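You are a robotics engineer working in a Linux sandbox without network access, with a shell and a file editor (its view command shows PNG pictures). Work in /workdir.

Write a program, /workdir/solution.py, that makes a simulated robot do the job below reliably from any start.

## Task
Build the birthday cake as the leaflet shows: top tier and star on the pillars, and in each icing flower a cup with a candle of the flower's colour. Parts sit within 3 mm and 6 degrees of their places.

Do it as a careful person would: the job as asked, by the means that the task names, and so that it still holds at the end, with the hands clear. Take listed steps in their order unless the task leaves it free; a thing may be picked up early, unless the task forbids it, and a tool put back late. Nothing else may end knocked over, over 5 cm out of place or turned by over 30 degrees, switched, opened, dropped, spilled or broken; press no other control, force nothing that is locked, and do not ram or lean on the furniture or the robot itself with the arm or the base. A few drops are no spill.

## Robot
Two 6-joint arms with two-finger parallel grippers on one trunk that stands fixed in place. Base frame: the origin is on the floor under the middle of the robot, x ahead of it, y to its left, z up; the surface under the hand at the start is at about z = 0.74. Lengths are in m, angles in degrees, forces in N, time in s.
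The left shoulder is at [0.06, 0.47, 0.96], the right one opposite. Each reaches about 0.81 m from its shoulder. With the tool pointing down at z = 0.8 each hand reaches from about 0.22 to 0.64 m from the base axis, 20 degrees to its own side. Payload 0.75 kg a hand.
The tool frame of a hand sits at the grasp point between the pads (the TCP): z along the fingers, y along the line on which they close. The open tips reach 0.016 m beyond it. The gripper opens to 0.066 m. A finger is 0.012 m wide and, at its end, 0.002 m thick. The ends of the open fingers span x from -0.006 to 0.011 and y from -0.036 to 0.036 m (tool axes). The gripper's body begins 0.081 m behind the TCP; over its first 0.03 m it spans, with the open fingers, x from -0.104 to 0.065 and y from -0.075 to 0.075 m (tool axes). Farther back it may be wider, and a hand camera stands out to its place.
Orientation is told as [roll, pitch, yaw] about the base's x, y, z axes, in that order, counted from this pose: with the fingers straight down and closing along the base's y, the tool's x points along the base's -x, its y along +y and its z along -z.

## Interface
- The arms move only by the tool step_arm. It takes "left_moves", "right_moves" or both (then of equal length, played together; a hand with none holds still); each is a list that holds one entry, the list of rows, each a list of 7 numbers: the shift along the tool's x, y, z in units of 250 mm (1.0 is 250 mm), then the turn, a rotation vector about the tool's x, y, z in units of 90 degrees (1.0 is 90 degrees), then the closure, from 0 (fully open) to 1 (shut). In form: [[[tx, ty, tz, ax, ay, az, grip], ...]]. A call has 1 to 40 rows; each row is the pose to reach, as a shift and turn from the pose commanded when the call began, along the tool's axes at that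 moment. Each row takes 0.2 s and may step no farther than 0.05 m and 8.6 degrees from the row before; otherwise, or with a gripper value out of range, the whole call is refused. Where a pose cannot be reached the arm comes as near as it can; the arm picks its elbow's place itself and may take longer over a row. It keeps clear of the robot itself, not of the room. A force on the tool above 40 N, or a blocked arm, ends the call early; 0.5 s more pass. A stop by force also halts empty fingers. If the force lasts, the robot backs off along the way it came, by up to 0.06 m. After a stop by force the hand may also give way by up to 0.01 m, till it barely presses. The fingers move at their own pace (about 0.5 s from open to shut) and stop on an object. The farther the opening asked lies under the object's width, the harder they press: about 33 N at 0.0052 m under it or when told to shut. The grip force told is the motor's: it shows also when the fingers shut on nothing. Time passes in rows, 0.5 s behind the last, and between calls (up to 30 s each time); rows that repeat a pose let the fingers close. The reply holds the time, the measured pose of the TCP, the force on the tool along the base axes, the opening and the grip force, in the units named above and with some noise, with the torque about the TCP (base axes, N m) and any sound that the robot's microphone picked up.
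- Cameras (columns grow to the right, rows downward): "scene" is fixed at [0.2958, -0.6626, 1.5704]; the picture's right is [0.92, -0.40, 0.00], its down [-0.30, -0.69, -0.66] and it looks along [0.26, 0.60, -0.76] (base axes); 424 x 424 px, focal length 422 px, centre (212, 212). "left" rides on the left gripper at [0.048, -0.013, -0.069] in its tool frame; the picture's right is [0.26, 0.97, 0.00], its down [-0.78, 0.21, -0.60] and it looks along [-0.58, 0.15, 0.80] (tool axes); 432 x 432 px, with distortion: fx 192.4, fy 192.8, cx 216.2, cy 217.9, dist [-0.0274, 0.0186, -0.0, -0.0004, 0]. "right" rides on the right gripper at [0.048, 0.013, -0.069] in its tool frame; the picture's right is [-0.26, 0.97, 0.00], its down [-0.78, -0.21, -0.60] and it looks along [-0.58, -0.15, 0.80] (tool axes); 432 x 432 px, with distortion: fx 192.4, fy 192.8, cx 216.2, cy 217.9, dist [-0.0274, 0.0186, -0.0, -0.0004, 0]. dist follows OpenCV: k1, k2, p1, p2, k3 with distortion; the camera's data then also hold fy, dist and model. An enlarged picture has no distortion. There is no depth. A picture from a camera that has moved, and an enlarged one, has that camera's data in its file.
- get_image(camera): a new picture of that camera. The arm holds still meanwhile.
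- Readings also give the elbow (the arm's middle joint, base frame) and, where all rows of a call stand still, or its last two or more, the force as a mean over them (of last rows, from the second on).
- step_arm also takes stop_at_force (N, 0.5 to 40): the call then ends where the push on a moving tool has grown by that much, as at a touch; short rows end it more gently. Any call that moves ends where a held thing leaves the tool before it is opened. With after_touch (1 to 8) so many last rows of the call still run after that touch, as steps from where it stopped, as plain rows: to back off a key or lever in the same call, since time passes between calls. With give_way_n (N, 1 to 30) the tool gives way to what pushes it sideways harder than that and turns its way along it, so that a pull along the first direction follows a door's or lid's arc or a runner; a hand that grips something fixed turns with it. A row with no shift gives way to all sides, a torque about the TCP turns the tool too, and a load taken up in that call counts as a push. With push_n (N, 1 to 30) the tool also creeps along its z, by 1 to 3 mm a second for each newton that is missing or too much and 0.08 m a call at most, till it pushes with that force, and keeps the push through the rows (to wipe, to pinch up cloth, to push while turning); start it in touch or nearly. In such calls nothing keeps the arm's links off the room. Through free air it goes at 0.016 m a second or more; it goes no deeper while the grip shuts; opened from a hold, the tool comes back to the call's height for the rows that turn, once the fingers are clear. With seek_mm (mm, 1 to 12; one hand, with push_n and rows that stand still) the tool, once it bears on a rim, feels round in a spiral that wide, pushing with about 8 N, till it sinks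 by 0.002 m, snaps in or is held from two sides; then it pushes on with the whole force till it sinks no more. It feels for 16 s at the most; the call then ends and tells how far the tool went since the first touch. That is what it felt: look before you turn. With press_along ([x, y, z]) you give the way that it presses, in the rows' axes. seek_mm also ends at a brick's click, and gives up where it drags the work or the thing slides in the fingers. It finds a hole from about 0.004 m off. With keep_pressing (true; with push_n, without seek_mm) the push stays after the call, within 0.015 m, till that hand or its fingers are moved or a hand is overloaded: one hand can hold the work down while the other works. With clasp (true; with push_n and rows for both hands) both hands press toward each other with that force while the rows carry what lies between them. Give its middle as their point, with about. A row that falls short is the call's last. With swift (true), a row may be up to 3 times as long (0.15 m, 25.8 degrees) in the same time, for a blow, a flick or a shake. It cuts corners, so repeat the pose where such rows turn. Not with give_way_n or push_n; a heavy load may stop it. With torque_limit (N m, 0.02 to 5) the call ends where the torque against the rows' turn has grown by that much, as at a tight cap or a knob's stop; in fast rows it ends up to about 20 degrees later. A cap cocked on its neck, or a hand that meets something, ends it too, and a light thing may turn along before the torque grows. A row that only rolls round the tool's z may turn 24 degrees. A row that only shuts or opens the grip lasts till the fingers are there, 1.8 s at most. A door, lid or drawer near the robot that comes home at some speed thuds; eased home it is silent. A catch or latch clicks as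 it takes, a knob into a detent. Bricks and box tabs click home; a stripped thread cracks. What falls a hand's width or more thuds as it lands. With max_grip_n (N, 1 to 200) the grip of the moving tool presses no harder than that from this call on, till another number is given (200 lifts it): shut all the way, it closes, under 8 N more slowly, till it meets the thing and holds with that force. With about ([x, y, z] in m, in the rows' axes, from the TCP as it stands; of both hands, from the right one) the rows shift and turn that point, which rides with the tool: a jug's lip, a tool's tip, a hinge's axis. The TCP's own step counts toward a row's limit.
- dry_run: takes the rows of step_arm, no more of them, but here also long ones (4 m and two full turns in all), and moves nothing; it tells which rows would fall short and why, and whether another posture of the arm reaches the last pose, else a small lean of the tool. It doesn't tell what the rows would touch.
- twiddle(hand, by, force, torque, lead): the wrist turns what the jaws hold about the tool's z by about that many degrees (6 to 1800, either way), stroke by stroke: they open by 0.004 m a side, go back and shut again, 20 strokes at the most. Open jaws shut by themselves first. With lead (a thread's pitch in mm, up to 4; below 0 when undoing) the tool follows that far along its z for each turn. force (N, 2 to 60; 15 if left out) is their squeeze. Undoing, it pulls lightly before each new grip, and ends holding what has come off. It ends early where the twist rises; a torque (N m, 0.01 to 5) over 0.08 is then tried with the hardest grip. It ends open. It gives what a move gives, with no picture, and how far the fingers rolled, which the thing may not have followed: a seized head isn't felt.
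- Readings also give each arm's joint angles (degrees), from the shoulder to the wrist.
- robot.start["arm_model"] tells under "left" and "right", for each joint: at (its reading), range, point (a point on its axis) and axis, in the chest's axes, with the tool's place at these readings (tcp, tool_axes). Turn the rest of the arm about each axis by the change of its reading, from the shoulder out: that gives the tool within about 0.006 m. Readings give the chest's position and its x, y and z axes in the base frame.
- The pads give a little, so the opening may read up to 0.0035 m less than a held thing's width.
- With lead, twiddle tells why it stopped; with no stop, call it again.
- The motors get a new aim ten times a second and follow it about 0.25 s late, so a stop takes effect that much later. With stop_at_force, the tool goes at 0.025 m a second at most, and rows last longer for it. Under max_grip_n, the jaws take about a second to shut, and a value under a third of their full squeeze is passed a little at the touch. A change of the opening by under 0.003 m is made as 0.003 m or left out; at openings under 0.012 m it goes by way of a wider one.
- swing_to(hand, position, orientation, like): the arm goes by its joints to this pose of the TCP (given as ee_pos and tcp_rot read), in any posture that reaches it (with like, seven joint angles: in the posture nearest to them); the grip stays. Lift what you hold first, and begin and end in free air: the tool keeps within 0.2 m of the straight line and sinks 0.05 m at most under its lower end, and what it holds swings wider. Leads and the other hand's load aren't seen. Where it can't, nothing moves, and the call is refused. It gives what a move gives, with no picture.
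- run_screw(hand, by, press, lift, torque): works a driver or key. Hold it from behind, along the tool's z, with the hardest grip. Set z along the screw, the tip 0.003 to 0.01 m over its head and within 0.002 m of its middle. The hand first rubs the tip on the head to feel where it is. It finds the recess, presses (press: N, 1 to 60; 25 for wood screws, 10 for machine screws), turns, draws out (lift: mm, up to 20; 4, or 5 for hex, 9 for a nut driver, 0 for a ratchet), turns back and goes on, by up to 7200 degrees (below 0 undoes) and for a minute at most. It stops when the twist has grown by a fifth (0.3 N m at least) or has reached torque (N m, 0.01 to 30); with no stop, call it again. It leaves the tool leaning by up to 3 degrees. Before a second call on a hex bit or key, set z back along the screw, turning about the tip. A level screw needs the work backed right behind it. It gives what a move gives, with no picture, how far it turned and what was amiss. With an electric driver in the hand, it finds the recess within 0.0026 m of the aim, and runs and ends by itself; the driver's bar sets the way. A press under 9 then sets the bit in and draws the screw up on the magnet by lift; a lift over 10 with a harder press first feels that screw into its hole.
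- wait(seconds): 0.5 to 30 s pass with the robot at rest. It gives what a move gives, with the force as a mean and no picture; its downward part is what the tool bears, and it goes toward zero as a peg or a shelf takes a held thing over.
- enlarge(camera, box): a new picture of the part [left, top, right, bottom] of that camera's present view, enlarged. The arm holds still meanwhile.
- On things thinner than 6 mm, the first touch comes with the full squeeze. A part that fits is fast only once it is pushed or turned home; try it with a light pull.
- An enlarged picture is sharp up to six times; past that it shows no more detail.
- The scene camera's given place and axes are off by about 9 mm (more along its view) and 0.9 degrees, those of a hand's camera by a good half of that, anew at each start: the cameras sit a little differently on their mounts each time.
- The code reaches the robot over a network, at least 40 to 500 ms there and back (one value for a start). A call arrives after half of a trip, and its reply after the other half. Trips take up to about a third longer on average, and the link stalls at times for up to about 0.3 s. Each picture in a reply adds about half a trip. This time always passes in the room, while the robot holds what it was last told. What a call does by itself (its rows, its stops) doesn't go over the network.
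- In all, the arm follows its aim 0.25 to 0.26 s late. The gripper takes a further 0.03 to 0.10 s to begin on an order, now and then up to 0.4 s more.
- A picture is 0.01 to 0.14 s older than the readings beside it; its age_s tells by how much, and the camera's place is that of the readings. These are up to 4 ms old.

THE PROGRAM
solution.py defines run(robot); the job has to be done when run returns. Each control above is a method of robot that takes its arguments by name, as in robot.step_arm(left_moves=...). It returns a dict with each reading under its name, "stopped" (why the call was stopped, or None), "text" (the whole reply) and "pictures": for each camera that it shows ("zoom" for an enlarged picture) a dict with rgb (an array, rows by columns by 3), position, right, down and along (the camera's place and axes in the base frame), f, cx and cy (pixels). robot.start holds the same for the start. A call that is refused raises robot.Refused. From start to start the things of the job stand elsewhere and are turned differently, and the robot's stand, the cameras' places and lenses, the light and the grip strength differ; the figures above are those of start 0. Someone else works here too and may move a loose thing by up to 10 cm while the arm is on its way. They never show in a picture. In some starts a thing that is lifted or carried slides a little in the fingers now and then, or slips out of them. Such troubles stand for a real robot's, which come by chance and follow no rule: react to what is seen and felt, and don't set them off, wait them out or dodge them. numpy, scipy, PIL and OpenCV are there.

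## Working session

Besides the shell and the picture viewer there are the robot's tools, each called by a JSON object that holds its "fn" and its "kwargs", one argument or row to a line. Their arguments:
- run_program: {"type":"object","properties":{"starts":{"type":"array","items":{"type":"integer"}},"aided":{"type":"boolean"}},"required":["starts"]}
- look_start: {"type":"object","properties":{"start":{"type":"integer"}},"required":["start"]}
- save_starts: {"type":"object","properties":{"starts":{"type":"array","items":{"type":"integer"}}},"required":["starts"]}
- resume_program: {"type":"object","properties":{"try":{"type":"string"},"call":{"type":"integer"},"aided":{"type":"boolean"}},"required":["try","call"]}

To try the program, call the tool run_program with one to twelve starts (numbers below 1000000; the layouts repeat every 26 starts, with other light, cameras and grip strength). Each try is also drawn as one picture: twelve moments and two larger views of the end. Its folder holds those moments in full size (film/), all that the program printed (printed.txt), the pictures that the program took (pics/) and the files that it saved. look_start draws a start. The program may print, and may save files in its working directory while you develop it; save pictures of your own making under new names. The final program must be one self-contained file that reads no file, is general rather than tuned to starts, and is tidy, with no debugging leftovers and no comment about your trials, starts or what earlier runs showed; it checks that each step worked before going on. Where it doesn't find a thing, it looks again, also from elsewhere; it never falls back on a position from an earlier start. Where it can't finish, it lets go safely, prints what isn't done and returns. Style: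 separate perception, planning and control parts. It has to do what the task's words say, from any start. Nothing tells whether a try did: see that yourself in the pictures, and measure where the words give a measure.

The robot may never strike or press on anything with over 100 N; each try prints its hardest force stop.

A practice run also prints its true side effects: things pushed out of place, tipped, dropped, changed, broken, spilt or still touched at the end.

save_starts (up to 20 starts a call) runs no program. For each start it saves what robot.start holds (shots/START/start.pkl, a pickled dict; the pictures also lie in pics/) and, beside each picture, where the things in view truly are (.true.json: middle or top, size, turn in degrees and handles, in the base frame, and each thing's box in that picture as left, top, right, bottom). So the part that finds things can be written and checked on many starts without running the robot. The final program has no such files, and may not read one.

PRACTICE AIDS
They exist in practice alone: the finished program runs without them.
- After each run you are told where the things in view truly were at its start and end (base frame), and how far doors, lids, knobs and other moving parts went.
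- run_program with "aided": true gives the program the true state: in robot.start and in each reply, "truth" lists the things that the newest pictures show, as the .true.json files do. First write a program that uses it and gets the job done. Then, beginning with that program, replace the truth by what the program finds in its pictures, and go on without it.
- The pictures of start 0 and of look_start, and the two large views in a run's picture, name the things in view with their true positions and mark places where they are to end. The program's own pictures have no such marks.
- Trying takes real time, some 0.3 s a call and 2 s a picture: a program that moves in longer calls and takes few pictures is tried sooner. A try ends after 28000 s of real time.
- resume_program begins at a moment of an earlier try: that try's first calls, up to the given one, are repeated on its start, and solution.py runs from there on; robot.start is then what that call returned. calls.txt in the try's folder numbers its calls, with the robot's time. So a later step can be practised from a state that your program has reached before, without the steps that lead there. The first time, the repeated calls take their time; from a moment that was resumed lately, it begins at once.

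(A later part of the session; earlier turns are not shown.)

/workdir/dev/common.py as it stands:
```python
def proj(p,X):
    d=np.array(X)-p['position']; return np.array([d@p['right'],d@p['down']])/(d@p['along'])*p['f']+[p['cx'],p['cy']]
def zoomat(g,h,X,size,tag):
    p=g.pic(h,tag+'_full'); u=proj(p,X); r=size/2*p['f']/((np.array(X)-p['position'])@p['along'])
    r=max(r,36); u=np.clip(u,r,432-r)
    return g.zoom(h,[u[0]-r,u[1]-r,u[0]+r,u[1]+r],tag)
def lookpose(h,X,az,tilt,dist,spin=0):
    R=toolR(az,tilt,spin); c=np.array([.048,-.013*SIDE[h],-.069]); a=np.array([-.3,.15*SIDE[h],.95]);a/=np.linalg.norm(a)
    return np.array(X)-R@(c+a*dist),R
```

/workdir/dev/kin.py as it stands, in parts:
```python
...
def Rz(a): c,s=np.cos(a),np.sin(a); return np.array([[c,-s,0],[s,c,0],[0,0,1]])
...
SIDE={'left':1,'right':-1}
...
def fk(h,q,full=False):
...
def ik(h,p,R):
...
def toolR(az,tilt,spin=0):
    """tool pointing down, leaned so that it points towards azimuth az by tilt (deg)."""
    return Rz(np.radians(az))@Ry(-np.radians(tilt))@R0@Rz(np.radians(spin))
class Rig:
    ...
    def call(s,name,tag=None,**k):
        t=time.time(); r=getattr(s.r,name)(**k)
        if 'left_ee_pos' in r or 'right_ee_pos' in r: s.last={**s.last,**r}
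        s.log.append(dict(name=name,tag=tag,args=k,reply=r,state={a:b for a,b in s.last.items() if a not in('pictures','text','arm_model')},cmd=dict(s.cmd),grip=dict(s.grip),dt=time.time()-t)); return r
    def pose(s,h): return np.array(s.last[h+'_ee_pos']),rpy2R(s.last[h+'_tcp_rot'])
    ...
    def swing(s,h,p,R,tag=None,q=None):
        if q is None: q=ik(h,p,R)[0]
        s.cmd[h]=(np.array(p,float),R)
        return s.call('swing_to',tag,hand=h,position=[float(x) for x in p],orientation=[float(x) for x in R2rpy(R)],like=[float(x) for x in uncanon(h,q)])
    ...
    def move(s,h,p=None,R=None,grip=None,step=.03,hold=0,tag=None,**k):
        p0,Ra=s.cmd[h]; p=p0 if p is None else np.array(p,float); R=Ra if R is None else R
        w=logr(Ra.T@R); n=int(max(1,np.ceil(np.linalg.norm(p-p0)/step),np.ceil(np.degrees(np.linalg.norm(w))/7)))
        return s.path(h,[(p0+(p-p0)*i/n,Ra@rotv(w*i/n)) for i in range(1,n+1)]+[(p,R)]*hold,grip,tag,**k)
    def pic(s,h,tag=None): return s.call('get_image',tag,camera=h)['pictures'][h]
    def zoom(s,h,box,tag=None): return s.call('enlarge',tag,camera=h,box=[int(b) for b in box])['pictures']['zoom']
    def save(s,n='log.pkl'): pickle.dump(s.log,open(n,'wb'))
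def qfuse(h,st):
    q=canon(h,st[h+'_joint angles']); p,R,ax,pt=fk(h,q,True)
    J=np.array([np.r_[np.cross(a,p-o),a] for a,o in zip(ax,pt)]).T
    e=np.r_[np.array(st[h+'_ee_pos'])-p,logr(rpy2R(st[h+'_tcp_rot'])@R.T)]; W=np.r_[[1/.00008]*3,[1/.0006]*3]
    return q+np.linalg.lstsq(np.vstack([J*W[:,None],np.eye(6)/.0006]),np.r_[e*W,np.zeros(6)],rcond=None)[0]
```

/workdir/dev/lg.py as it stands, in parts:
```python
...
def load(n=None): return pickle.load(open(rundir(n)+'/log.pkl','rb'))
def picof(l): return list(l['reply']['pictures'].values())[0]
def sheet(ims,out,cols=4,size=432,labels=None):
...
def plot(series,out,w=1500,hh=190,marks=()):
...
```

View /tmp/a.png

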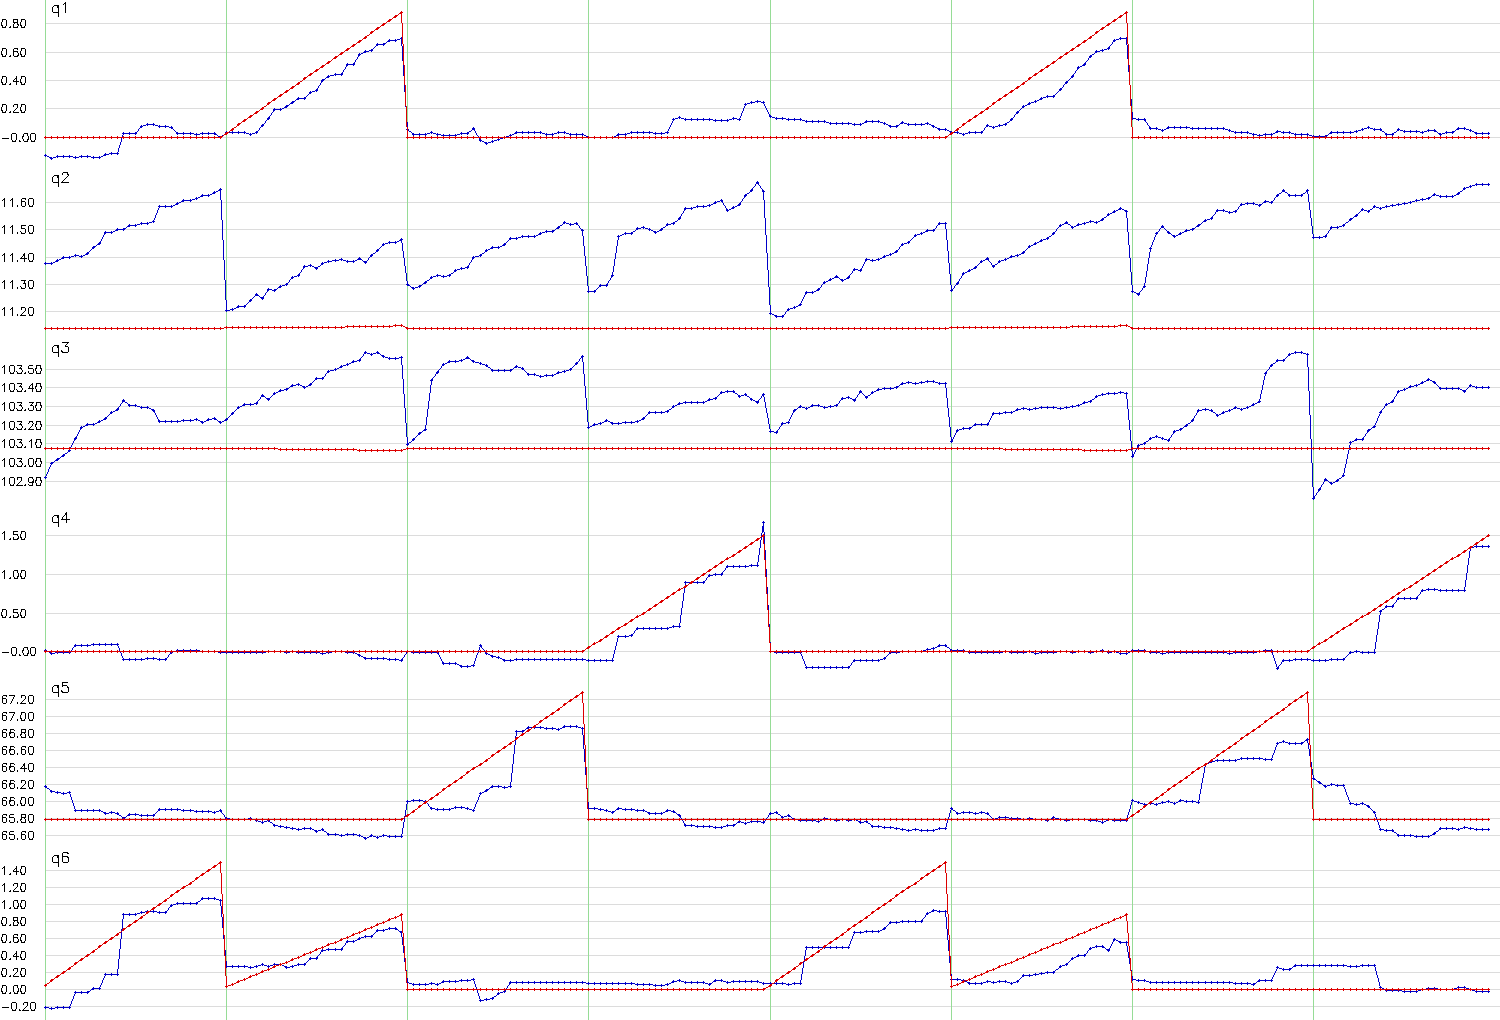

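```bash
cd /workdir/dev; cat > e6.py <<'E'
def run(robot):
    g=Rig(robot)
    h='right'; g.swing('left',[.3,.45,1.05],toolR(0,0))
    c=np.array([.392,-.1,.74]); u=np.array([np.cos(.6),np.sin(.6),0])
    R=toolR(34,35); g.swing(h,c-u*.135+[0,0,.15],R); g.move(h,grip=1,hold=3)
    g.move(h,c-u*.135+[0,0,.05],step=.02)
    for i in range(40):
        if g.pose(h)[0][2]<.7605: break
        g.move(h,g.cmd[h][0]-[0,0,.0015])
    g.zoom(h,[130,100,310,280],'push'); g.zoom('scene',[100,230,200,330],'push')
    for i in range(25):
        p=g.pose(h)[0]; r=g.move(h,g.cmd[h][0]+u*.002+[0,0,.5*(.7600-p[2])])
        print(i,round((p-c)@u*1000,1),round(p[2],4),round((g.cmd[h][0]-p)@u*1000,1),round(np.array(r['right_force'])@u,1),r['stopped'])
    g.zoom(h,[130,100,310,280],'push'); g.zoom('scene',[100,230,200,330],'push')
    g.move(h,g.cmd[h][0]-u*.03+[0,0,.1]); g.pic('scene')
    g.save()
E
cat kin.py common.py e6.py > ../solution.py
```

```text
(no output)
```

{"fn": "run_program", "kwargs": {
  "starts": [2]
}}

```text
start 2: the program ran to its end; ended at 46 s after 54 calls; force stops 0; side effects: none; picture: runs/009_start2/film.png
truly, at the start (base frame, m): iced birthday cake middle [0.392, -0.1, 0.781], turned 116.0 degrees; spiked pillar middle [0.373, -0.317, 0.789], turned -87.0 degrees; spiked pillar middle [0.433, -0.313, 0.789], turned -87.0 degrees; spiked pillar middle [0.376, -0.372, 0.789], turned -87.0 degrees; spiked pillar middle [0.436, -0.368, 0.789], turned -87.0 degrees; separator plate middle [0.55, -0.337, 0.774], turned -87.0 degrees; small top tier middle [0.436, -0.445, 0.784], turned -87.0 degrees; gold star topper middle [0.585, -0.435, 0.774], turned -87.0 degrees; candle cup middle [0.528, 0.133, 0.747], turned 82.0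 degrees; pink striped candle middle [0.48, 0.315, 0.773], turned -90.0 degrees; candle cup middle [0.392, 0.369, 0.747], turned -99.0 degrees; blue striped candle middle [0.545, 0.25, 0.773], turned -90.0 degrees; candle cup middle [0.412, 0.128, 0.747], turned 94.0 degrees; yellow striped candle middle [0.48, 0.185, 0.773], turned -90.0 degrees; candle cup middle [0.287, 0.195, 0.747], turned -165.0 degrees; pink striped candle middle [0.545, 0.185, 0.773], turned -90.0 degrees
truly, at the end (base frame, m): iced birthday cake middle [0.407, -0.09, 0.781], turned 117.0 degrees; spiked pillar middle [0.373, -0.317, 0.789], turned -87.0 degrees; spiked pillar middle [0.433, -0.313, 0.789], turned -87.0 degrees; spiked pillar middle [0.376, -0.372, 0.789], turned -87.0 degrees; spiked pillar middle [0.436, -0.368, 0.789], turned -87.0 degrees; separator plate middle [0.55, -0.337, 0.774], turned -87.0 degrees; small top tier middle [0.436, -0.445, 0.784], turned -87.0 degrees; gold star topper middle [0.585, -0.435, 0.774], turned -87.0 degrees; candle cup middle [0.528, 0.133, 0.747], turned 82.0 degrees; pink striped candle middle [0.48, 0.315, 0.773], turned -90.0 degrees; candle cup middle [0.392, 0.369, 0.747], turned -99.0 degrees; blue striped candle middle [0.545, 0.25, 0.773], turned -90.0 degrees; candle cup middle [0.412, 0.128, 0.747], turned 94.0 degrees; yellow striped candle middle [0.48, 0.185, 0.773], turned -90.0 degrees; candle cup middle [0.287, 0.195, 0.747], turned -165.0 degrees; pink striped candle middle [0.545, 0.185, 0.773], turned -90.0 degrees
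0 -138.6 0.7599 5.6 -9.2 None
1 -138.8 0.7588 7.8 -8.6 None
2 -137.4 0.7592 8.4 -9.5 None
3 -135.2 0.7596 8.2 -9.1 None
4 -132.9 0.7599 7.9 -9.7 None
5 -130.8 0.7603 7.8 -10.3 None
6 -128.1 0.7595 7.1 -9.5 None
7 -126.4 0.7597 7.4 -9.1 None
8 -124.1 0.76 7.1 -9.0 None
9 -123.0 0.7595 8.0 -9.0 None
10 -120.8 0.7601 7.8 -9.1 None
11 -118.8 0.7601 7.8 -9.8 None
12 -116.7 0.7603 7.7 -12.4 None
13 -116.2 0.7592 9.2 -14.7 None
14 -115.8 0.7589 10.8 -15.6 None
15 -114.6 0.7589 11.6 -16.0 None
16 -112.4 0.7596 11.4 -16.7 None
17 -110.1 0.7594 11.1 -14.9 None
18 -108.9 0.7588 11.9 -15.4 None
19 -107.0 0.7594 12.0 -16.1 None
20 -105.3 0.7599 12.3 -15.5 None
21 -102.7 0.7605 11.7 -15.5 None
22 -100.8 0.76 11.8 -15.9 None
23 -98.6 0.7601 11.6 -17.3 None
24 -95.8 0.7594 10.8 -16.2 None
```

```bash
cd /workdir/dev; python3 - <<'E'
from kin import *; from lg import *
sheet([picof(l)['rgb'] for l in load() if l['tag']=='push'],'/tmp/b.png',4,432)
E
```

```text
(no output)
```

View /tmp/b.png

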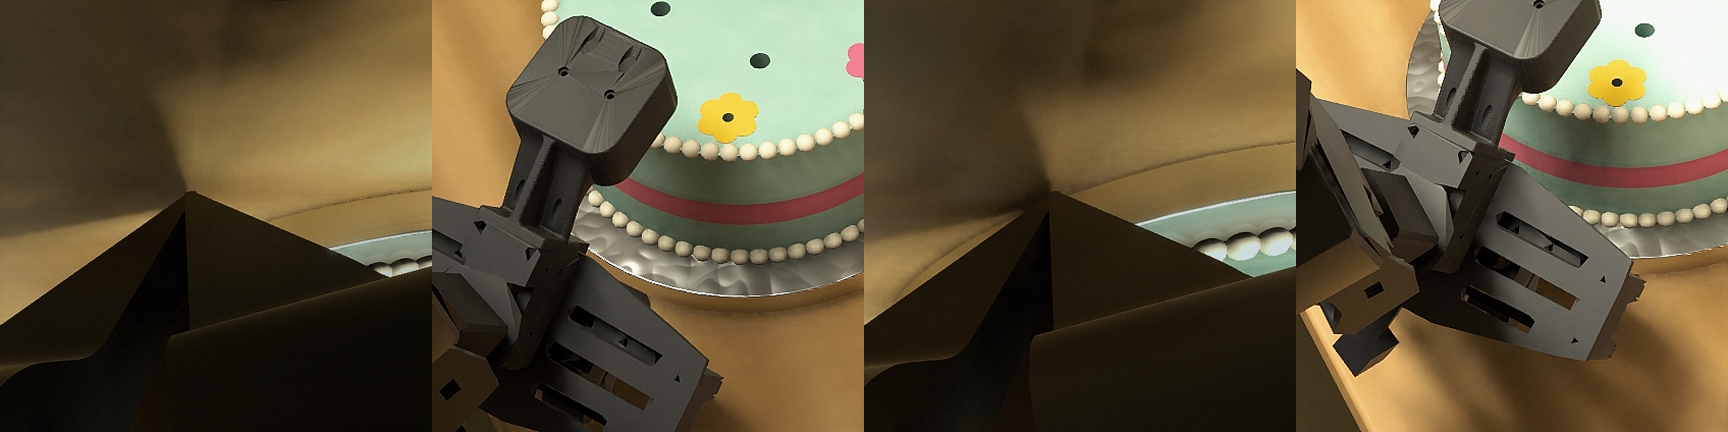

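```bash
cd /workdir/dev; cat > e7.py <<'E'
def run(robot):
    g=Rig(robot)
    for k,(PR,PL) in enumerate([(([.52,-.05,.93],toolR(55,35)),([.5,.1,.93],toolR(-15,50,180))),(([.4,-.2,.92],toolR(30,0)),([.55,.25,.9],toolR(-40,40)))]):
        for h,(p,R) in (('right',PR),('left',PL)):
            g.swing(h,np.array(p)+[0,0,.04],R); g.move(h,p)
        def go(d,tag,n=1):
            a={}
            for h in SIDE:
                p0,Ra=g.cmd[h]; a[h+'_moves']=[[[*map(float,Ra.T@np.array(d)*(i+1)/n/.25),0,0,0,0.] for i in range(n)]]; g.cmd[h]=(p0+d,Ra)
            g.call('step_arm',tag,**a)
        for i in range(30): go([0,0,-.0005],(k,'a'))
        for i in range(15): go([0,0,-.001],(k,'b'))
        for i in range(10): go([0,0,-.002],(k,'c'))
        for i in range(10): go([0,0,-.002],(k,'d'),4)
    g.save()
E
cat kin.py common.py e7.py > ../solution.py
```

```text
(no output)
```

{"fn": "run_program", "kwargs": {
  "starts": [2,17]
}}

```text
start 2: the program ran to its end; ended at 133 s after 138 calls; force stops 0; side effects: none; picture: runs/010_start2/film.png
truly, at the start (base frame, m): iced birthday cake middle [0.392, -0.1, 0.781], turned 116.0 degrees; spiked pillar middle [0.373, -0.317, 0.789], turned -87.0 degrees; spiked pillar middle [0.433, -0.313, 0.789], turned -87.0 degrees; spiked pillar middle [0.376, -0.372, 0.789], turned -87.0 degrees; spiked pillar middle [0.436, -0.368, 0.789], turned -87.0 degrees; separator plate middle [0.55, -0.337, 0.774], turned -87.0 degrees; small top tier middle [0.436, -0.445, 0.784], turned -87.0 degrees; gold star topper middle [0.585, -0.435, 0.774], turned -87.0 degrees; candle cup middle [0.528, 0.133, 0.747], turned 82.0 degrees; pink striped candle middle [0.48, 0.315, 0.773], turned -90.0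 degrees; candle cup middle [0.392, 0.369, 0.747], turned -99.0 degrees; blue striped candle middle [0.545, 0.25, 0.773], turned -90.0 degrees; candle cup middle [0.412, 0.128, 0.747], turned 94.0 degrees; yellow striped candle middle [0.48, 0.185, 0.773], turned -90.0 degrees; candle cup middle [0.287, 0.195, 0.747], turned -165.0 degrees; pink striped candle middle [0.545, 0.185, 0.773], turned -90.0 degrees
truly, at the end (base frame, m): iced birthday cake middle [0.392, -0.1, 0.781], turned 116.0 degrees; spiked pillar middle [0.373, -0.317, 0.789], turned -87.0 degrees; spiked pillar middle [0.433, -0.313, 0.789], turned -87.0 degrees; spiked pillar middle [0.376, -0.372, 0.789], turned -87.0 degrees; spiked pillar middle [0.436, -0.368, 0.789], turned -87.0 degrees; separator plate middle [0.55, -0.337, 0.774], turned -87.0 degrees; small top tier middle [0.436, -0.445, 0.784], turned -87.0 degrees; gold star topper middle [0.585, -0.435, 0.774], turned -87.0 degrees; candle cup middle [0.528, 0.133, 0.747], turned 82.0 degrees; pink striped candle middle [0.48, 0.315, 0.773], turned -90.0 degrees; candle cup middle [0.392, 0.369, 0.747], turned -99.0 degrees; blue striped candle middle [0.545, 0.25, 0.773], turned -90.0 degrees; candle cup middle [0.412, 0.128, 0.747], turned 94.0 degrees; yellow striped candle middle [0.48, 0.185, 0.773], turned -90.0 degrees; candle cup middle [0.287, 0.195, 0.747], turned -165.0 degrees; pink striped candle middle [0.545, 0.185, 0.773], turned -90.0 degrees

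start 17: the program ran to its end; ended at 128 s after 138 calls; force stops 0; side effects: none; picture: runs/010_start17/film.png
truly, at the start (base frame, m): iced birthday cake middle [0.535, -0.097, 0.781], turned 179.0 degrees; spiked pillar middle [0.426, -0.398, 0.789], turned -81.0 degrees; spiked pillar middle [0.485, -0.389, 0.789], turned -81.0 degrees; spiked pillar middle [0.435, -0.453, 0.789], turned -81.0 degrees; spiked pillar middle [0.494, -0.443, 0.789], turned -81.0 degrees; separator plate middle [0.604, -0.401, 0.774], turned -81.0 degrees; small top tier middle [0.501, -0.52, 0.784], turned -81.0 degrees; gold star topper middle [0.649, -0.495, 0.774], turned -81.0 degrees; candle cup middle [0.51, 0.084, 0.759], turned -96.0 degrees; pink striped candle middle [0.58, 0.215, 0.773], turned -90.0 degrees; candle cup middle [0.445, 0.15, 0.759], turned -90.0 degrees; blue striped candle middle [0.645, 0.15, 0.773], turned -90.0 degrees; candle cup middle [0.384, 0.132, 0.747], turned -21.0 degrees; yellow striped candle middle [0.58, 0.085, 0.773], turned -90.0 degrees; candle cup middle [0.35, 0.255, 0.755], turned 57.0 degrees; pink striped candle middle [0.645, 0.085, 0.773], turned -90.0 degrees
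truly, at the end (base frame, m): iced birthday cake middle [0.535, -0.097, 0.781], turned 179.0 degrees; spiked pillar middle [0.426, -0.398, 0.789], turned -81.0 degrees; spiked pillar middle [0.485, -0.389, 0.789], turned -81.0 degrees; spiked pillar middle [0.435, -0.453, 0.789], turned -81.0 degrees; spiked pillar middle [0.494, -0.443, 0.789], turned -81.0 degrees; separator plate middle [0.604, -0.401, 0.774], turned -81.0 degrees; small top tier middle [0.501, -0.52, 0.784], turned -81.0 degrees; gold star topper middle [0.649, -0.495, 0.774], turned -81.0 degrees; candle cup middle [0.51, 0.084, 0.759], turned -96.0 degrees; pink striped candle middle [0.58, 0.215, 0.773], turned -90.0 degrees; candle cup middle [0.445, 0.15, 0.759], turned -90.0 degrees; blue striped candle middle [0.645, 0.15, 0.773], turned -90.0 degrees; candle cup middle [0.384, 0.132, 0.747], turned -21.0 degrees; yellow striped candle middle [0.58, 0.085, 0.773], turned -90.0 degrees; candle cup middle [0.35, 0.255, 0.755], turned 57.0 degrees; pink striped candle middle [0.645, 0.085, 0.773], turned -90.0 degrees
```

```bash
cd /workdir/dev; ls ../runs | tail -2; python3 - <<'E'
from kin import *; from lg import *
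L=[l for l in load() if isinstance(l['tag'],tuple)]
print(sum(l['dt'] for l in load()))
def er(h,l):
    p,R=fk(h,qfuse(h,l['state'])); A=Rz(qfuse(h,l['state'])[0]); return np.r_[A.T@(p-l['cmd'][h][0])*1000,np.degrees(qfuse(h,l['state'])-ik(h,*l['cmd'][h])[0])]
E={h:np.array([er(h,l) for l in L]) for h in SIDE}
m=[i for i in range(1,len(L)) if L[i]['tag']!=L[i-1]['tag']]
plot([(f'{n} blue right, red left',[E['right'][:,j],E['left'][:,j]]) for j,n in enumerate(['radial','tang','z','e1','e2','e3','e4','e5'])],'/tmp/a.png',marks=m,hh=140)
E
```

```text
010_start17
010_start2
48.53951025009155
```

View /tmp/a.png

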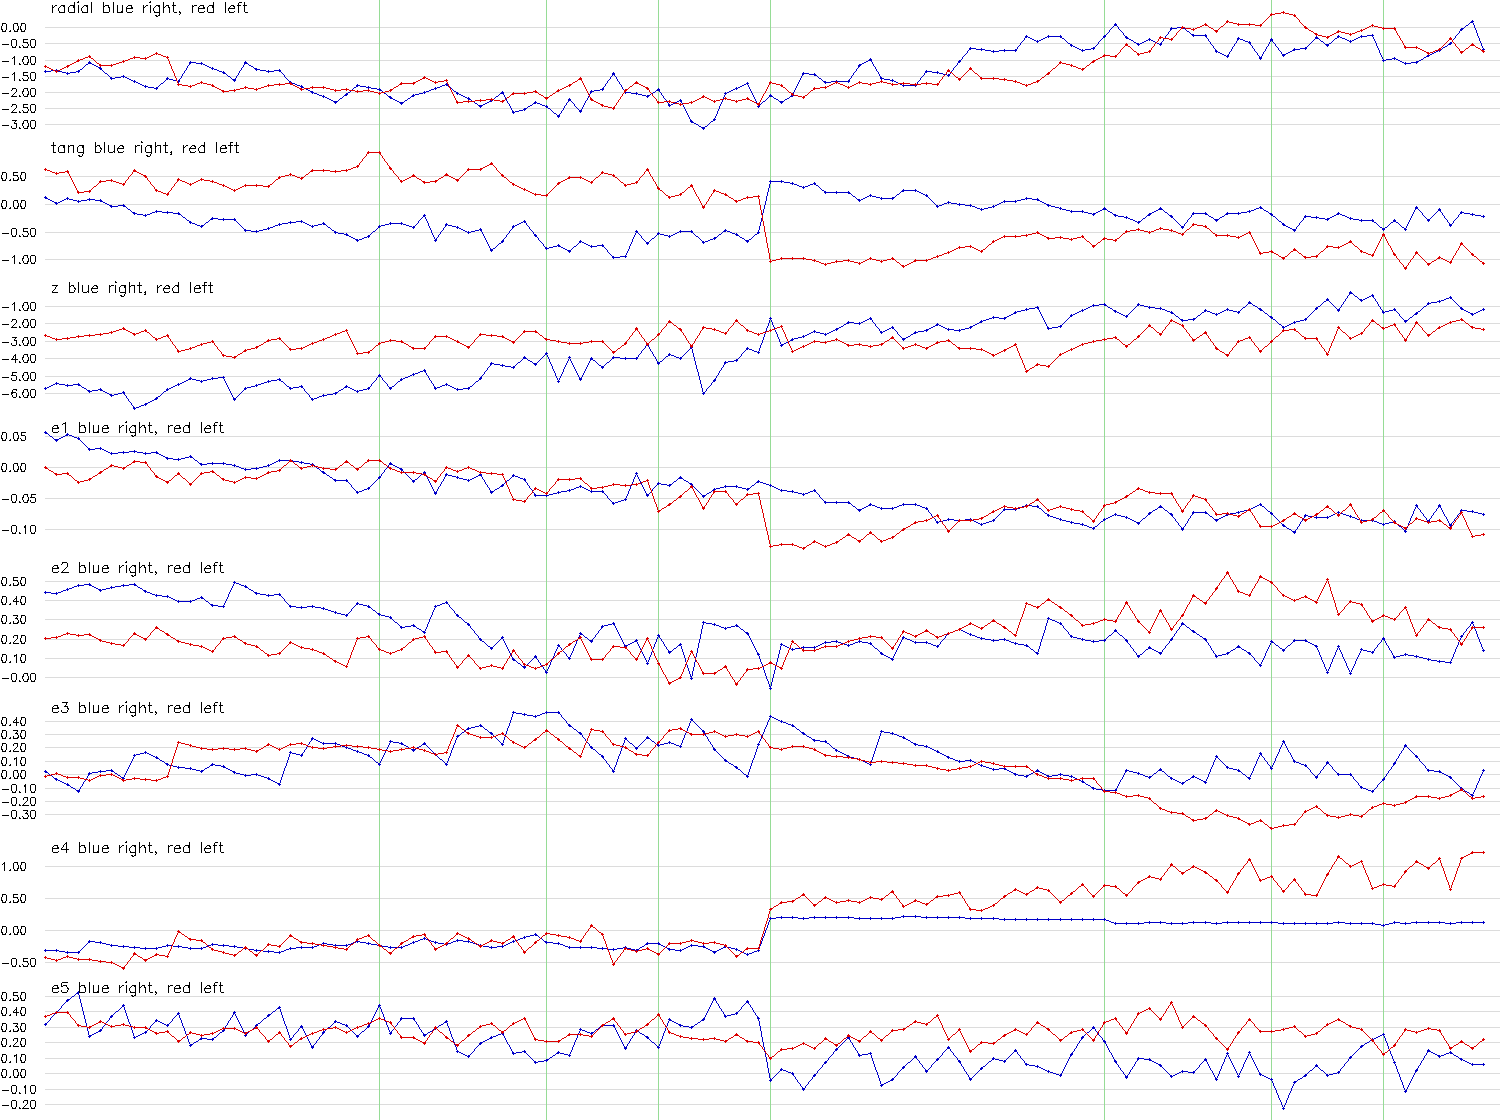

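```bash
cd /workdir; ls; ls dev; cat dev/kin.py; cat dev/common.py; cat dev/lg.py
```

```text
dev
mont.py
pics
runs
shots
solution.py
start0
cal1.py
cal2.py
cal3.py
cal4.py
common.py
e1.py
e2.py
e3.py
e4.py
e5.py
e6.py
e7.py
feas.py
gripview.py
kin.py
lg.py
obs5.pkl
partview.py
import numpy as np, cv2, pickle, time
from scipy.spatial.transform import Rotation as Ro
np.set_printoptions(precision=4,suppress=True,linewidth=200)
R0=np.diag([-1.,1,-1])
def rotv(v): return Ro.from_rotvec(v).as_matrix()
def logr(R): return Ro.from_matrix(R).as_rotvec()
def Rx(a): c,s=np.cos(a),np.sin(a); return np.array([[1,0,0],[0,c,-s],[0,s,c]])
def Ry(a): c,s=np.cos(a),np.sin(a); return np.array([[c,0,s],[0,1,0],[-s,0,c]])
def Rz(a): c,s=np.cos(a),np.sin(a); return np.array([[c,-s,0],[s,c,0],[0,0,1]])
def rpy2R(r): return Ro.from_euler('xyz',r,degrees=True).as_matrix()@R0
def R2rpy(R): return Ro.from_matrix(R@R0).as_euler('xyz',degrees=True)
SIDE={'left':1,'right':-1}
# canonical joints: q1 about +z, q2,q3 pitch, q4 roll about forearm, q5 pitch, q6 roll about tool z
def canon(h,j):
    j=np.radians(np.array(j,float)[[0,1,3,4,5,6]]); s=-SIDE[h]
    return j*np.array([s,1,1,s,1,s])
def uncanon(h,q):
    s=-SIDE[h]; j=np.degrees(q*np.array([s,1,1,s,1,s])); return [j[0],j[1],0.,*j[2:]]
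def fk(h,q,full=False):
    S=np.array([.06,.47*SIDE[h],.96])
    A=Rz(q[0])@Ry(q[1]); E=S+A@np.array([.05955,0,.3])
    B=A@Ry(q[2]); W=E+B@np.array([0,0,.3])
    C=B@Rz(q[3])@Ry(q[4]); R=C@Rz(q[5]); p=W+R[:,2]*.1998
    if full:
        ax=[np.array([0,0,1.]),A[:,1],A[:,1],B[:,2],C[:,1],R[:,2]]
        return p,R,ax,[S,S,E,W,W,W]
    return p,R
LO=np.radians([-175,-104,2,-175,-105,-175]);HI=np.radians([175,70,178,175,126,175])
def ik(h,p,R):
    S=np.array([.06,.47*SIDE[h],.96]); W=p-R[:,2]*.1998-S
    q1=np.arctan2(W[1],W[0]); r=np.hypot(W[0],W[1]); d=np.linalg.norm(W)
    L1=np.hypot(.05955,.3); o=np.arctan2(.05955,.3)
    c=(d*d-L1*L1-.09)/(2*L1*.3)
    if abs(c)>1: return []
    e=np.arccos(c); a=np.arctan2(r,W[2])-np.arctan2(.3*np.sin(e),L1+.3*np.cos(e))
    q2=a-o; q3=e+o
    M=(Rz(q1)@Ry(q2+q3)).T@R
    out=[]
    for s in (1,-1):
        q5=s*np.arccos(np.clip(M[2,2],-1,1)); q4=np.arctan2(s*M[1,2],s*M[0,2]); q6=np.arctan2(s*M[2,1],-s*M[2,0])
        q=np.array([q1,q2,q3,q4,q5,q6])
        if (q>=LO).all() and (q<=HI).all(): out.append(q)
    return sorted(out,key=lambda q:abs(q[3]))
def toolR(az,tilt,spin=0):
    """tool pointing down, leaned so that it points towards azimuth az by tilt (deg)."""
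    return Rz(np.radians(az))@Ry(-np.radians(tilt))@R0@Rz(np.radians(spin))
class Rig:
    def __init__(s,robot):
        s.r=robot; s.log=[]; s.last=robot.start
        s.cmd={h:(np.array(robot.start[h+'_ee_pos']),rpy2R(robot.start[h+'_tcp_rot'])) for h in SIDE}; s.grip={h:0. for h in SIDE}
    def call(s,name,tag=None,**k):
        t=time.time(); r=getattr(s.r,name)(**k)
        if 'left_ee_pos' in r or 'right_ee_pos' in r: s.last={**s.last,**r}
        s.log.append(dict(name=name,tag=tag,args=k,reply=r,state={a:b for a,b in s.last.items() if a not in('pictures','text','arm_model')},cmd=dict(s.cmd),grip=dict(s.grip),dt=time.time()-t)); return r
    def pose(s,h): return np.array(s.last[h+'_ee_pos']),rpy2R(s.last[h+'_tcp_rot'])
    def q(s,h): return canon(h,s.last[h+'_joint angles'])
    def swing(s,h,p,R,tag=None,q=None):
        if q is None: q=ik(h,p,R)[0]
        s.cmd[h]=(np.array(p,float),R)
        return s.call('swing_to',tag,hand=h,position=[float(x) for x in p],orientation=[float(x) for x in R2rpy(R)],like=[float(x) for x in uncanon(h,q)])
    def path(s,h,poses,grip=None,tag=None,**k):
        p0,Ra=s.cmd[h]
        if grip is not None: s.grip[h]=grip
        rows=[[*map(float,Ra.T@(p-p0)/.25),*map(float,logr(Ra.T@R)/(np.pi/2)),float(s.grip[h])] for p,R in poses]
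        s.cmd[h]=poses[-1]
        return s.call('step_arm',tag,**{h+'_moves':[rows]},**k)
    def move(s,h,p=None,R=None,grip=None,step=.03,hold=0,tag=None,**k):
        p0,Ra=s.cmd[h]; p=p0 if p is None else np.array(p,float); R=Ra if R is None else R
        w=logr(Ra.T@R); n=int(max(1,np.ceil(np.linalg.norm(p-p0)/step),np.ceil(np.degrees(np.linalg.norm(w))/7)))
        return s.path(h,[(p0+(p-p0)*i/n,Ra@rotv(w*i/n)) for i in range(1,n+1)]+[(p,R)]*hold,grip,tag,**k)
    def pic(s,h,tag=None): return s.call('get_image',tag,camera=h)['pictures'][h]
    def zoom(s,h,box,tag=None): return s.call('enlarge',tag,camera=h,box=[int(b) for b in box])['pictures']['zoom']
    def save(s,n='log.pkl'): pickle.dump(s.log,open(n,'wb'))
def qfuse(h,st):
    q=canon(h,st[h+'_joint angles']); p,R,ax,pt=fk(h,q,True)
    J=np.array([np.r_[np.cross(a,p-o),a] for a,o in zip(ax,pt)]).T
    e=np.r_[np.array(st[h+'_ee_pos'])-p,logr(rpy2R(st[h+'_tcp_rot'])@R.T)]; W=np.r_[[1/.00008]*3,[1/.0006]*3]
    return q+np.linalg.lstsq(np.vstack([J*W[:,None],np.eye(6)/.0006]),np.r_[e*W,np.zeros(6)],rcond=None)[0]
def proj(p,X):
    d=np.array(X)-p['position']; return np.array([d@p['right'],d@p['down']])/(d@p['along'])*p['f']+[p['cx'],p['cy']]
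def zoomat(g,h,X,size,tag):
    p=g.pic(h,tag+'_full'); u=proj(p,X); r=size/2*p['f']/((np.array(X)-p['position'])@p['along'])
    r=max(r,36); u=np.clip(u,r,432-r)
    return g.zoom(h,[u[0]-r,u[1]-r,u[0]+r,u[1]+r],tag)
def lookpose(h,X,az,tilt,dist,spin=0):
    R=toolR(az,tilt,spin); c=np.array([.048,-.013*SIDE[h],-.069]); a=np.array([-.3,.15*SIDE[h],.95]);a/=np.linalg.norm(a)
    return np.array(X)-R@(c+a*dist),R
import pickle,glob,cv2,numpy as np
def rundir(n=None):
    return sorted(glob.glob(f'/workdir/runs/{n:03d}_*' if n else '/workdir/runs/*'))[-1]
def load(n=None): return pickle.load(open(rundir(n)+'/log.pkl','rb'))
def picof(l): return list(l['reply']['pictures'].values())[0]
def sheet(ims,out,cols=4,size=432,labels=None):
    o=[]
    for n,i in enumerate(ims):
        k=size/max(i.shape[:2]); i=cv2.resize(np.ascontiguousarray(i[...,::-1] if i.ndim==3 else np.dstack([i]*3)),None,fx=k,fy=k,interpolation=cv2.INTER_CUBIC if k>1 else cv2.INTER_AREA)
        c=np.zeros((size,size,3),np.uint8); c[:i.shape[0],:i.shape[1]]=i[:size,:size]
        if labels: cv2.putText(c,str(labels[n]),(3,14),cv2.FONT_HERSHEY_SIMPLEX,0.5,(0,255,255),1)
        o.append(c)
    while len(o)%cols: o.append(np.zeros((size,size,3),np.uint8))
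    cv2.imwrite(out,np.vstack([np.hstack(o[i:i+cols]) for i in range(0,len(o),cols)]))
def plot(series,out,w=1500,hh=190,marks=()):
    rows=[]
    for name,ys in series:
        im=np.full((hh,w,3),255,np.uint8); ys=[np.array(y,float) for y in ys]; lo=min(np.nanmin(y) for y in ys); hi=max(np.nanmax(y) for y in ys)+1e-9
        Y=lambda v:int(hh-12-(v-lo)/(hi-lo)*(hh-24)); n=len(ys[0]); X=lambda i:int(45+i*(w-50)/n)
        stp=min([s for s in (.01,.02,.05,.1,.2,.5,1,2,5,10,20,50,100) if (hi-lo)/s<9])
        for v in np.arange(np.ceil(lo/stp)*stp,hi,stp): cv2.line(im,(45,Y(v)),(w,Y(v)),(220,220,220)); cv2.putText(im,f'{v:.2f}',(0,Y(v)+4),0,.38,(0,0,0))
        for m in marks: cv2.line(im,(X(m),0),(X(m),hh),(150,220,150))
        for y,c in zip(ys,[(200,0,0),(0,0,220),(0,140,0),(150,0,150)]):
            P=np.array([(X(i),Y(v)) for i,v in enumerate(y) if np.isfinite(v)]); cv2.polylines(im,[P],False,c)
            for p in P: cv2.circle(im,tuple(map(int,p)),1,c,-1)
        cv2.putText(im,name,(50,12),0,.5,(0,0,0)); rows.append(im)
    cv2.imwrite(out,np.vstack(rows))
```

View /workdir/runs/003_start0/pics/006_zoom.png

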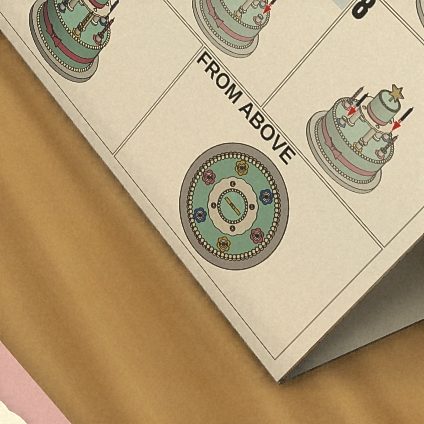

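```bash
cd /workdir; python3 -c "
import cv2
im=cv2.imread('runs/003_start0/pics/006_zoom.png')
c=im[130:285,160:310]
cv2.imwrite('pics/leaf_above.png',cv2.resize(c,None,fx=6,fy=6,interpolation=cv2.INTER_CUBIC))
"; ls runs runs/003_start0/pics; cat shots/0/pics/*scene*.true.json | head -c 5000
```

```text
runs:
003_start0
004_start2
005_start2
006_start5
007_start2
008_start2
009_start2
010_start17
010_start2

runs/003_start0/pics:
000_left.json
000_left.png
000_right.json
000_right.png
000_scene.json
000_scene.png
001_zoom.json
001_zoom.png
002_zoom.json
002_zoom.png
003_zoom.json
003_zoom.png
004_zoom.json
004_zoom.png
005_zoom.json
005_zoom.png
006_zoom.json
006_zoom.png
007_zoom.json
007_zoom.png
008_zoom.json
008_zoom.png
009_zoom.json
009_zoom.png
010_zoom.json
010_zoom.png
011_zoom.json
011_zoom.png
012_zoom.json
012_zoom.png
013_zoom.json
013_zoom.png
014_right.json
014_right.png
{"time_s": 0.0, "things": [{"name": "iced birthday cake", "centre": [0.54, -0.067, 0.781], "size": [0.21, 0.21, 0.082], "yaw": 39.0, "tilt": 0, "foot_top_z": [0.74, 0.822], "box": [174, 190, 259, 274]}, {"name": "spiked pillar", "centre": [0.401, -0.309, 0.789], "size": [0.02, 0.02, 0.093], "yaw": -81.0, "tilt": 0, "foot_top_z": [0.743, 0.836], "box": [193, 321, 203, 343]}, {"name": "spiked pillar", "centre": [0.46, -0.3, 0.789], "size": [0.02, 0.02, 0.093], "yaw": -81.0, "tilt": 0, "foot_top_z": [0.743, 0.836], "box": [219, 306, 229, 328]}, {"name": "spiked pillar", "centre": [0.41, -0.364, 0.789], "size": [0.02, 0.02, 0.093], "yaw": -81.0, "tilt": 0, "foot_top_z": [0.743, 0.836], "box": [208, 344, 218, 366]}, {"name": "spiked pillar", "centre": [0.469, -0.354, 0.789], "size": [0.02, 0.02, 0.093], "yaw": -81.0, "tilt": 0, "foot_top_z": [0.743, 0.836], "box": [234, 328, 245, 350]}, {"name":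 "separator plate", "centre": [0.579, -0.311, 0.774], "size": [0.098, 0.098, 0.029], "yaw": -81.0, "tilt": 0, "foot_top_z": [0.76, 0.789], "box": [254, 290, 301, 333]}, {"name": "small top tier", "centre": [0.477, -0.431, 0.784], "size": [0.058, 0.058, 0.048], "yaw": -81.0, "tilt": 0, "foot_top_z": [0.76, 0.808], "box": [244, 358, 278, 399]}, {"name": "gold star topper", "centre": [0.624, -0.405, 0.774], "size": [0.038, 0.005, 0.062], "yaw": -81.0, "tilt": 0, "foot_top_z": [0.743, 0.805], "box": [316, 327, 330, 345]}, {"name": "pink striped candle", "centre": [0.58, 0.315, 0.773], "size": [0.006, 0.006, 0.06], "yaw": -90.0, "tilt": 0, "foot_top_z": [0.743, 0.803]}, {"name": "candle cup", "centre": [0.376, 0.154, 0.747], "size": [0.016, 0.016, 0.03], "yaw": 164.0, "tilt": 88, "foot_top_z": [0.736, 0.758]}, {"name": "blue striped candle", "centre": [0.645, 0.25, 0.773], "size": [0.006, 0.006, 0.06], "yaw": -90.0, "tilt": 0, "foot_top_z": [0.743, 0.803]}, {"name": "candle cup", "centre": [0.605, 0.09, 0.755], "size": [0.016, 0.016, 0.03], "yaw": 145.0, "tilt": 180, "foot_top_z": [0.74, 0.77], "box": [213, 181, 219, 190]}, {"name": "yellow striped candle", "centre": [0.58, 0.185, 0.773], "size": [0.006, 0.006, 0.06], "yaw": -90.0, "tilt": 0, "foot_top_z": [0.743, 0.803]}, {"name": "candle cup", "centre": [0.631, 0.363, 0.759], "size": [0.016, 0.016, 0.03], "yaw": -16.0, "tilt": 6, "foot_top_z": [0.743, 0.775]}, {"name": "pink striped candle", "centre": [0.645, 0.185, 0.773], "size": [0.006, 0.006, 0.06], "yaw": -90.0, "tilt": 0, "foot_top_z": [0.743, 0.803]}, {"name": "candle cup", "centre": [0.425, 0.39, 0.747], "size": [0.016, 0.016, 0.03], "yaw": -64.0, "tilt": 86, "foot_top_z": [0.736, 0.757]}]}
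```

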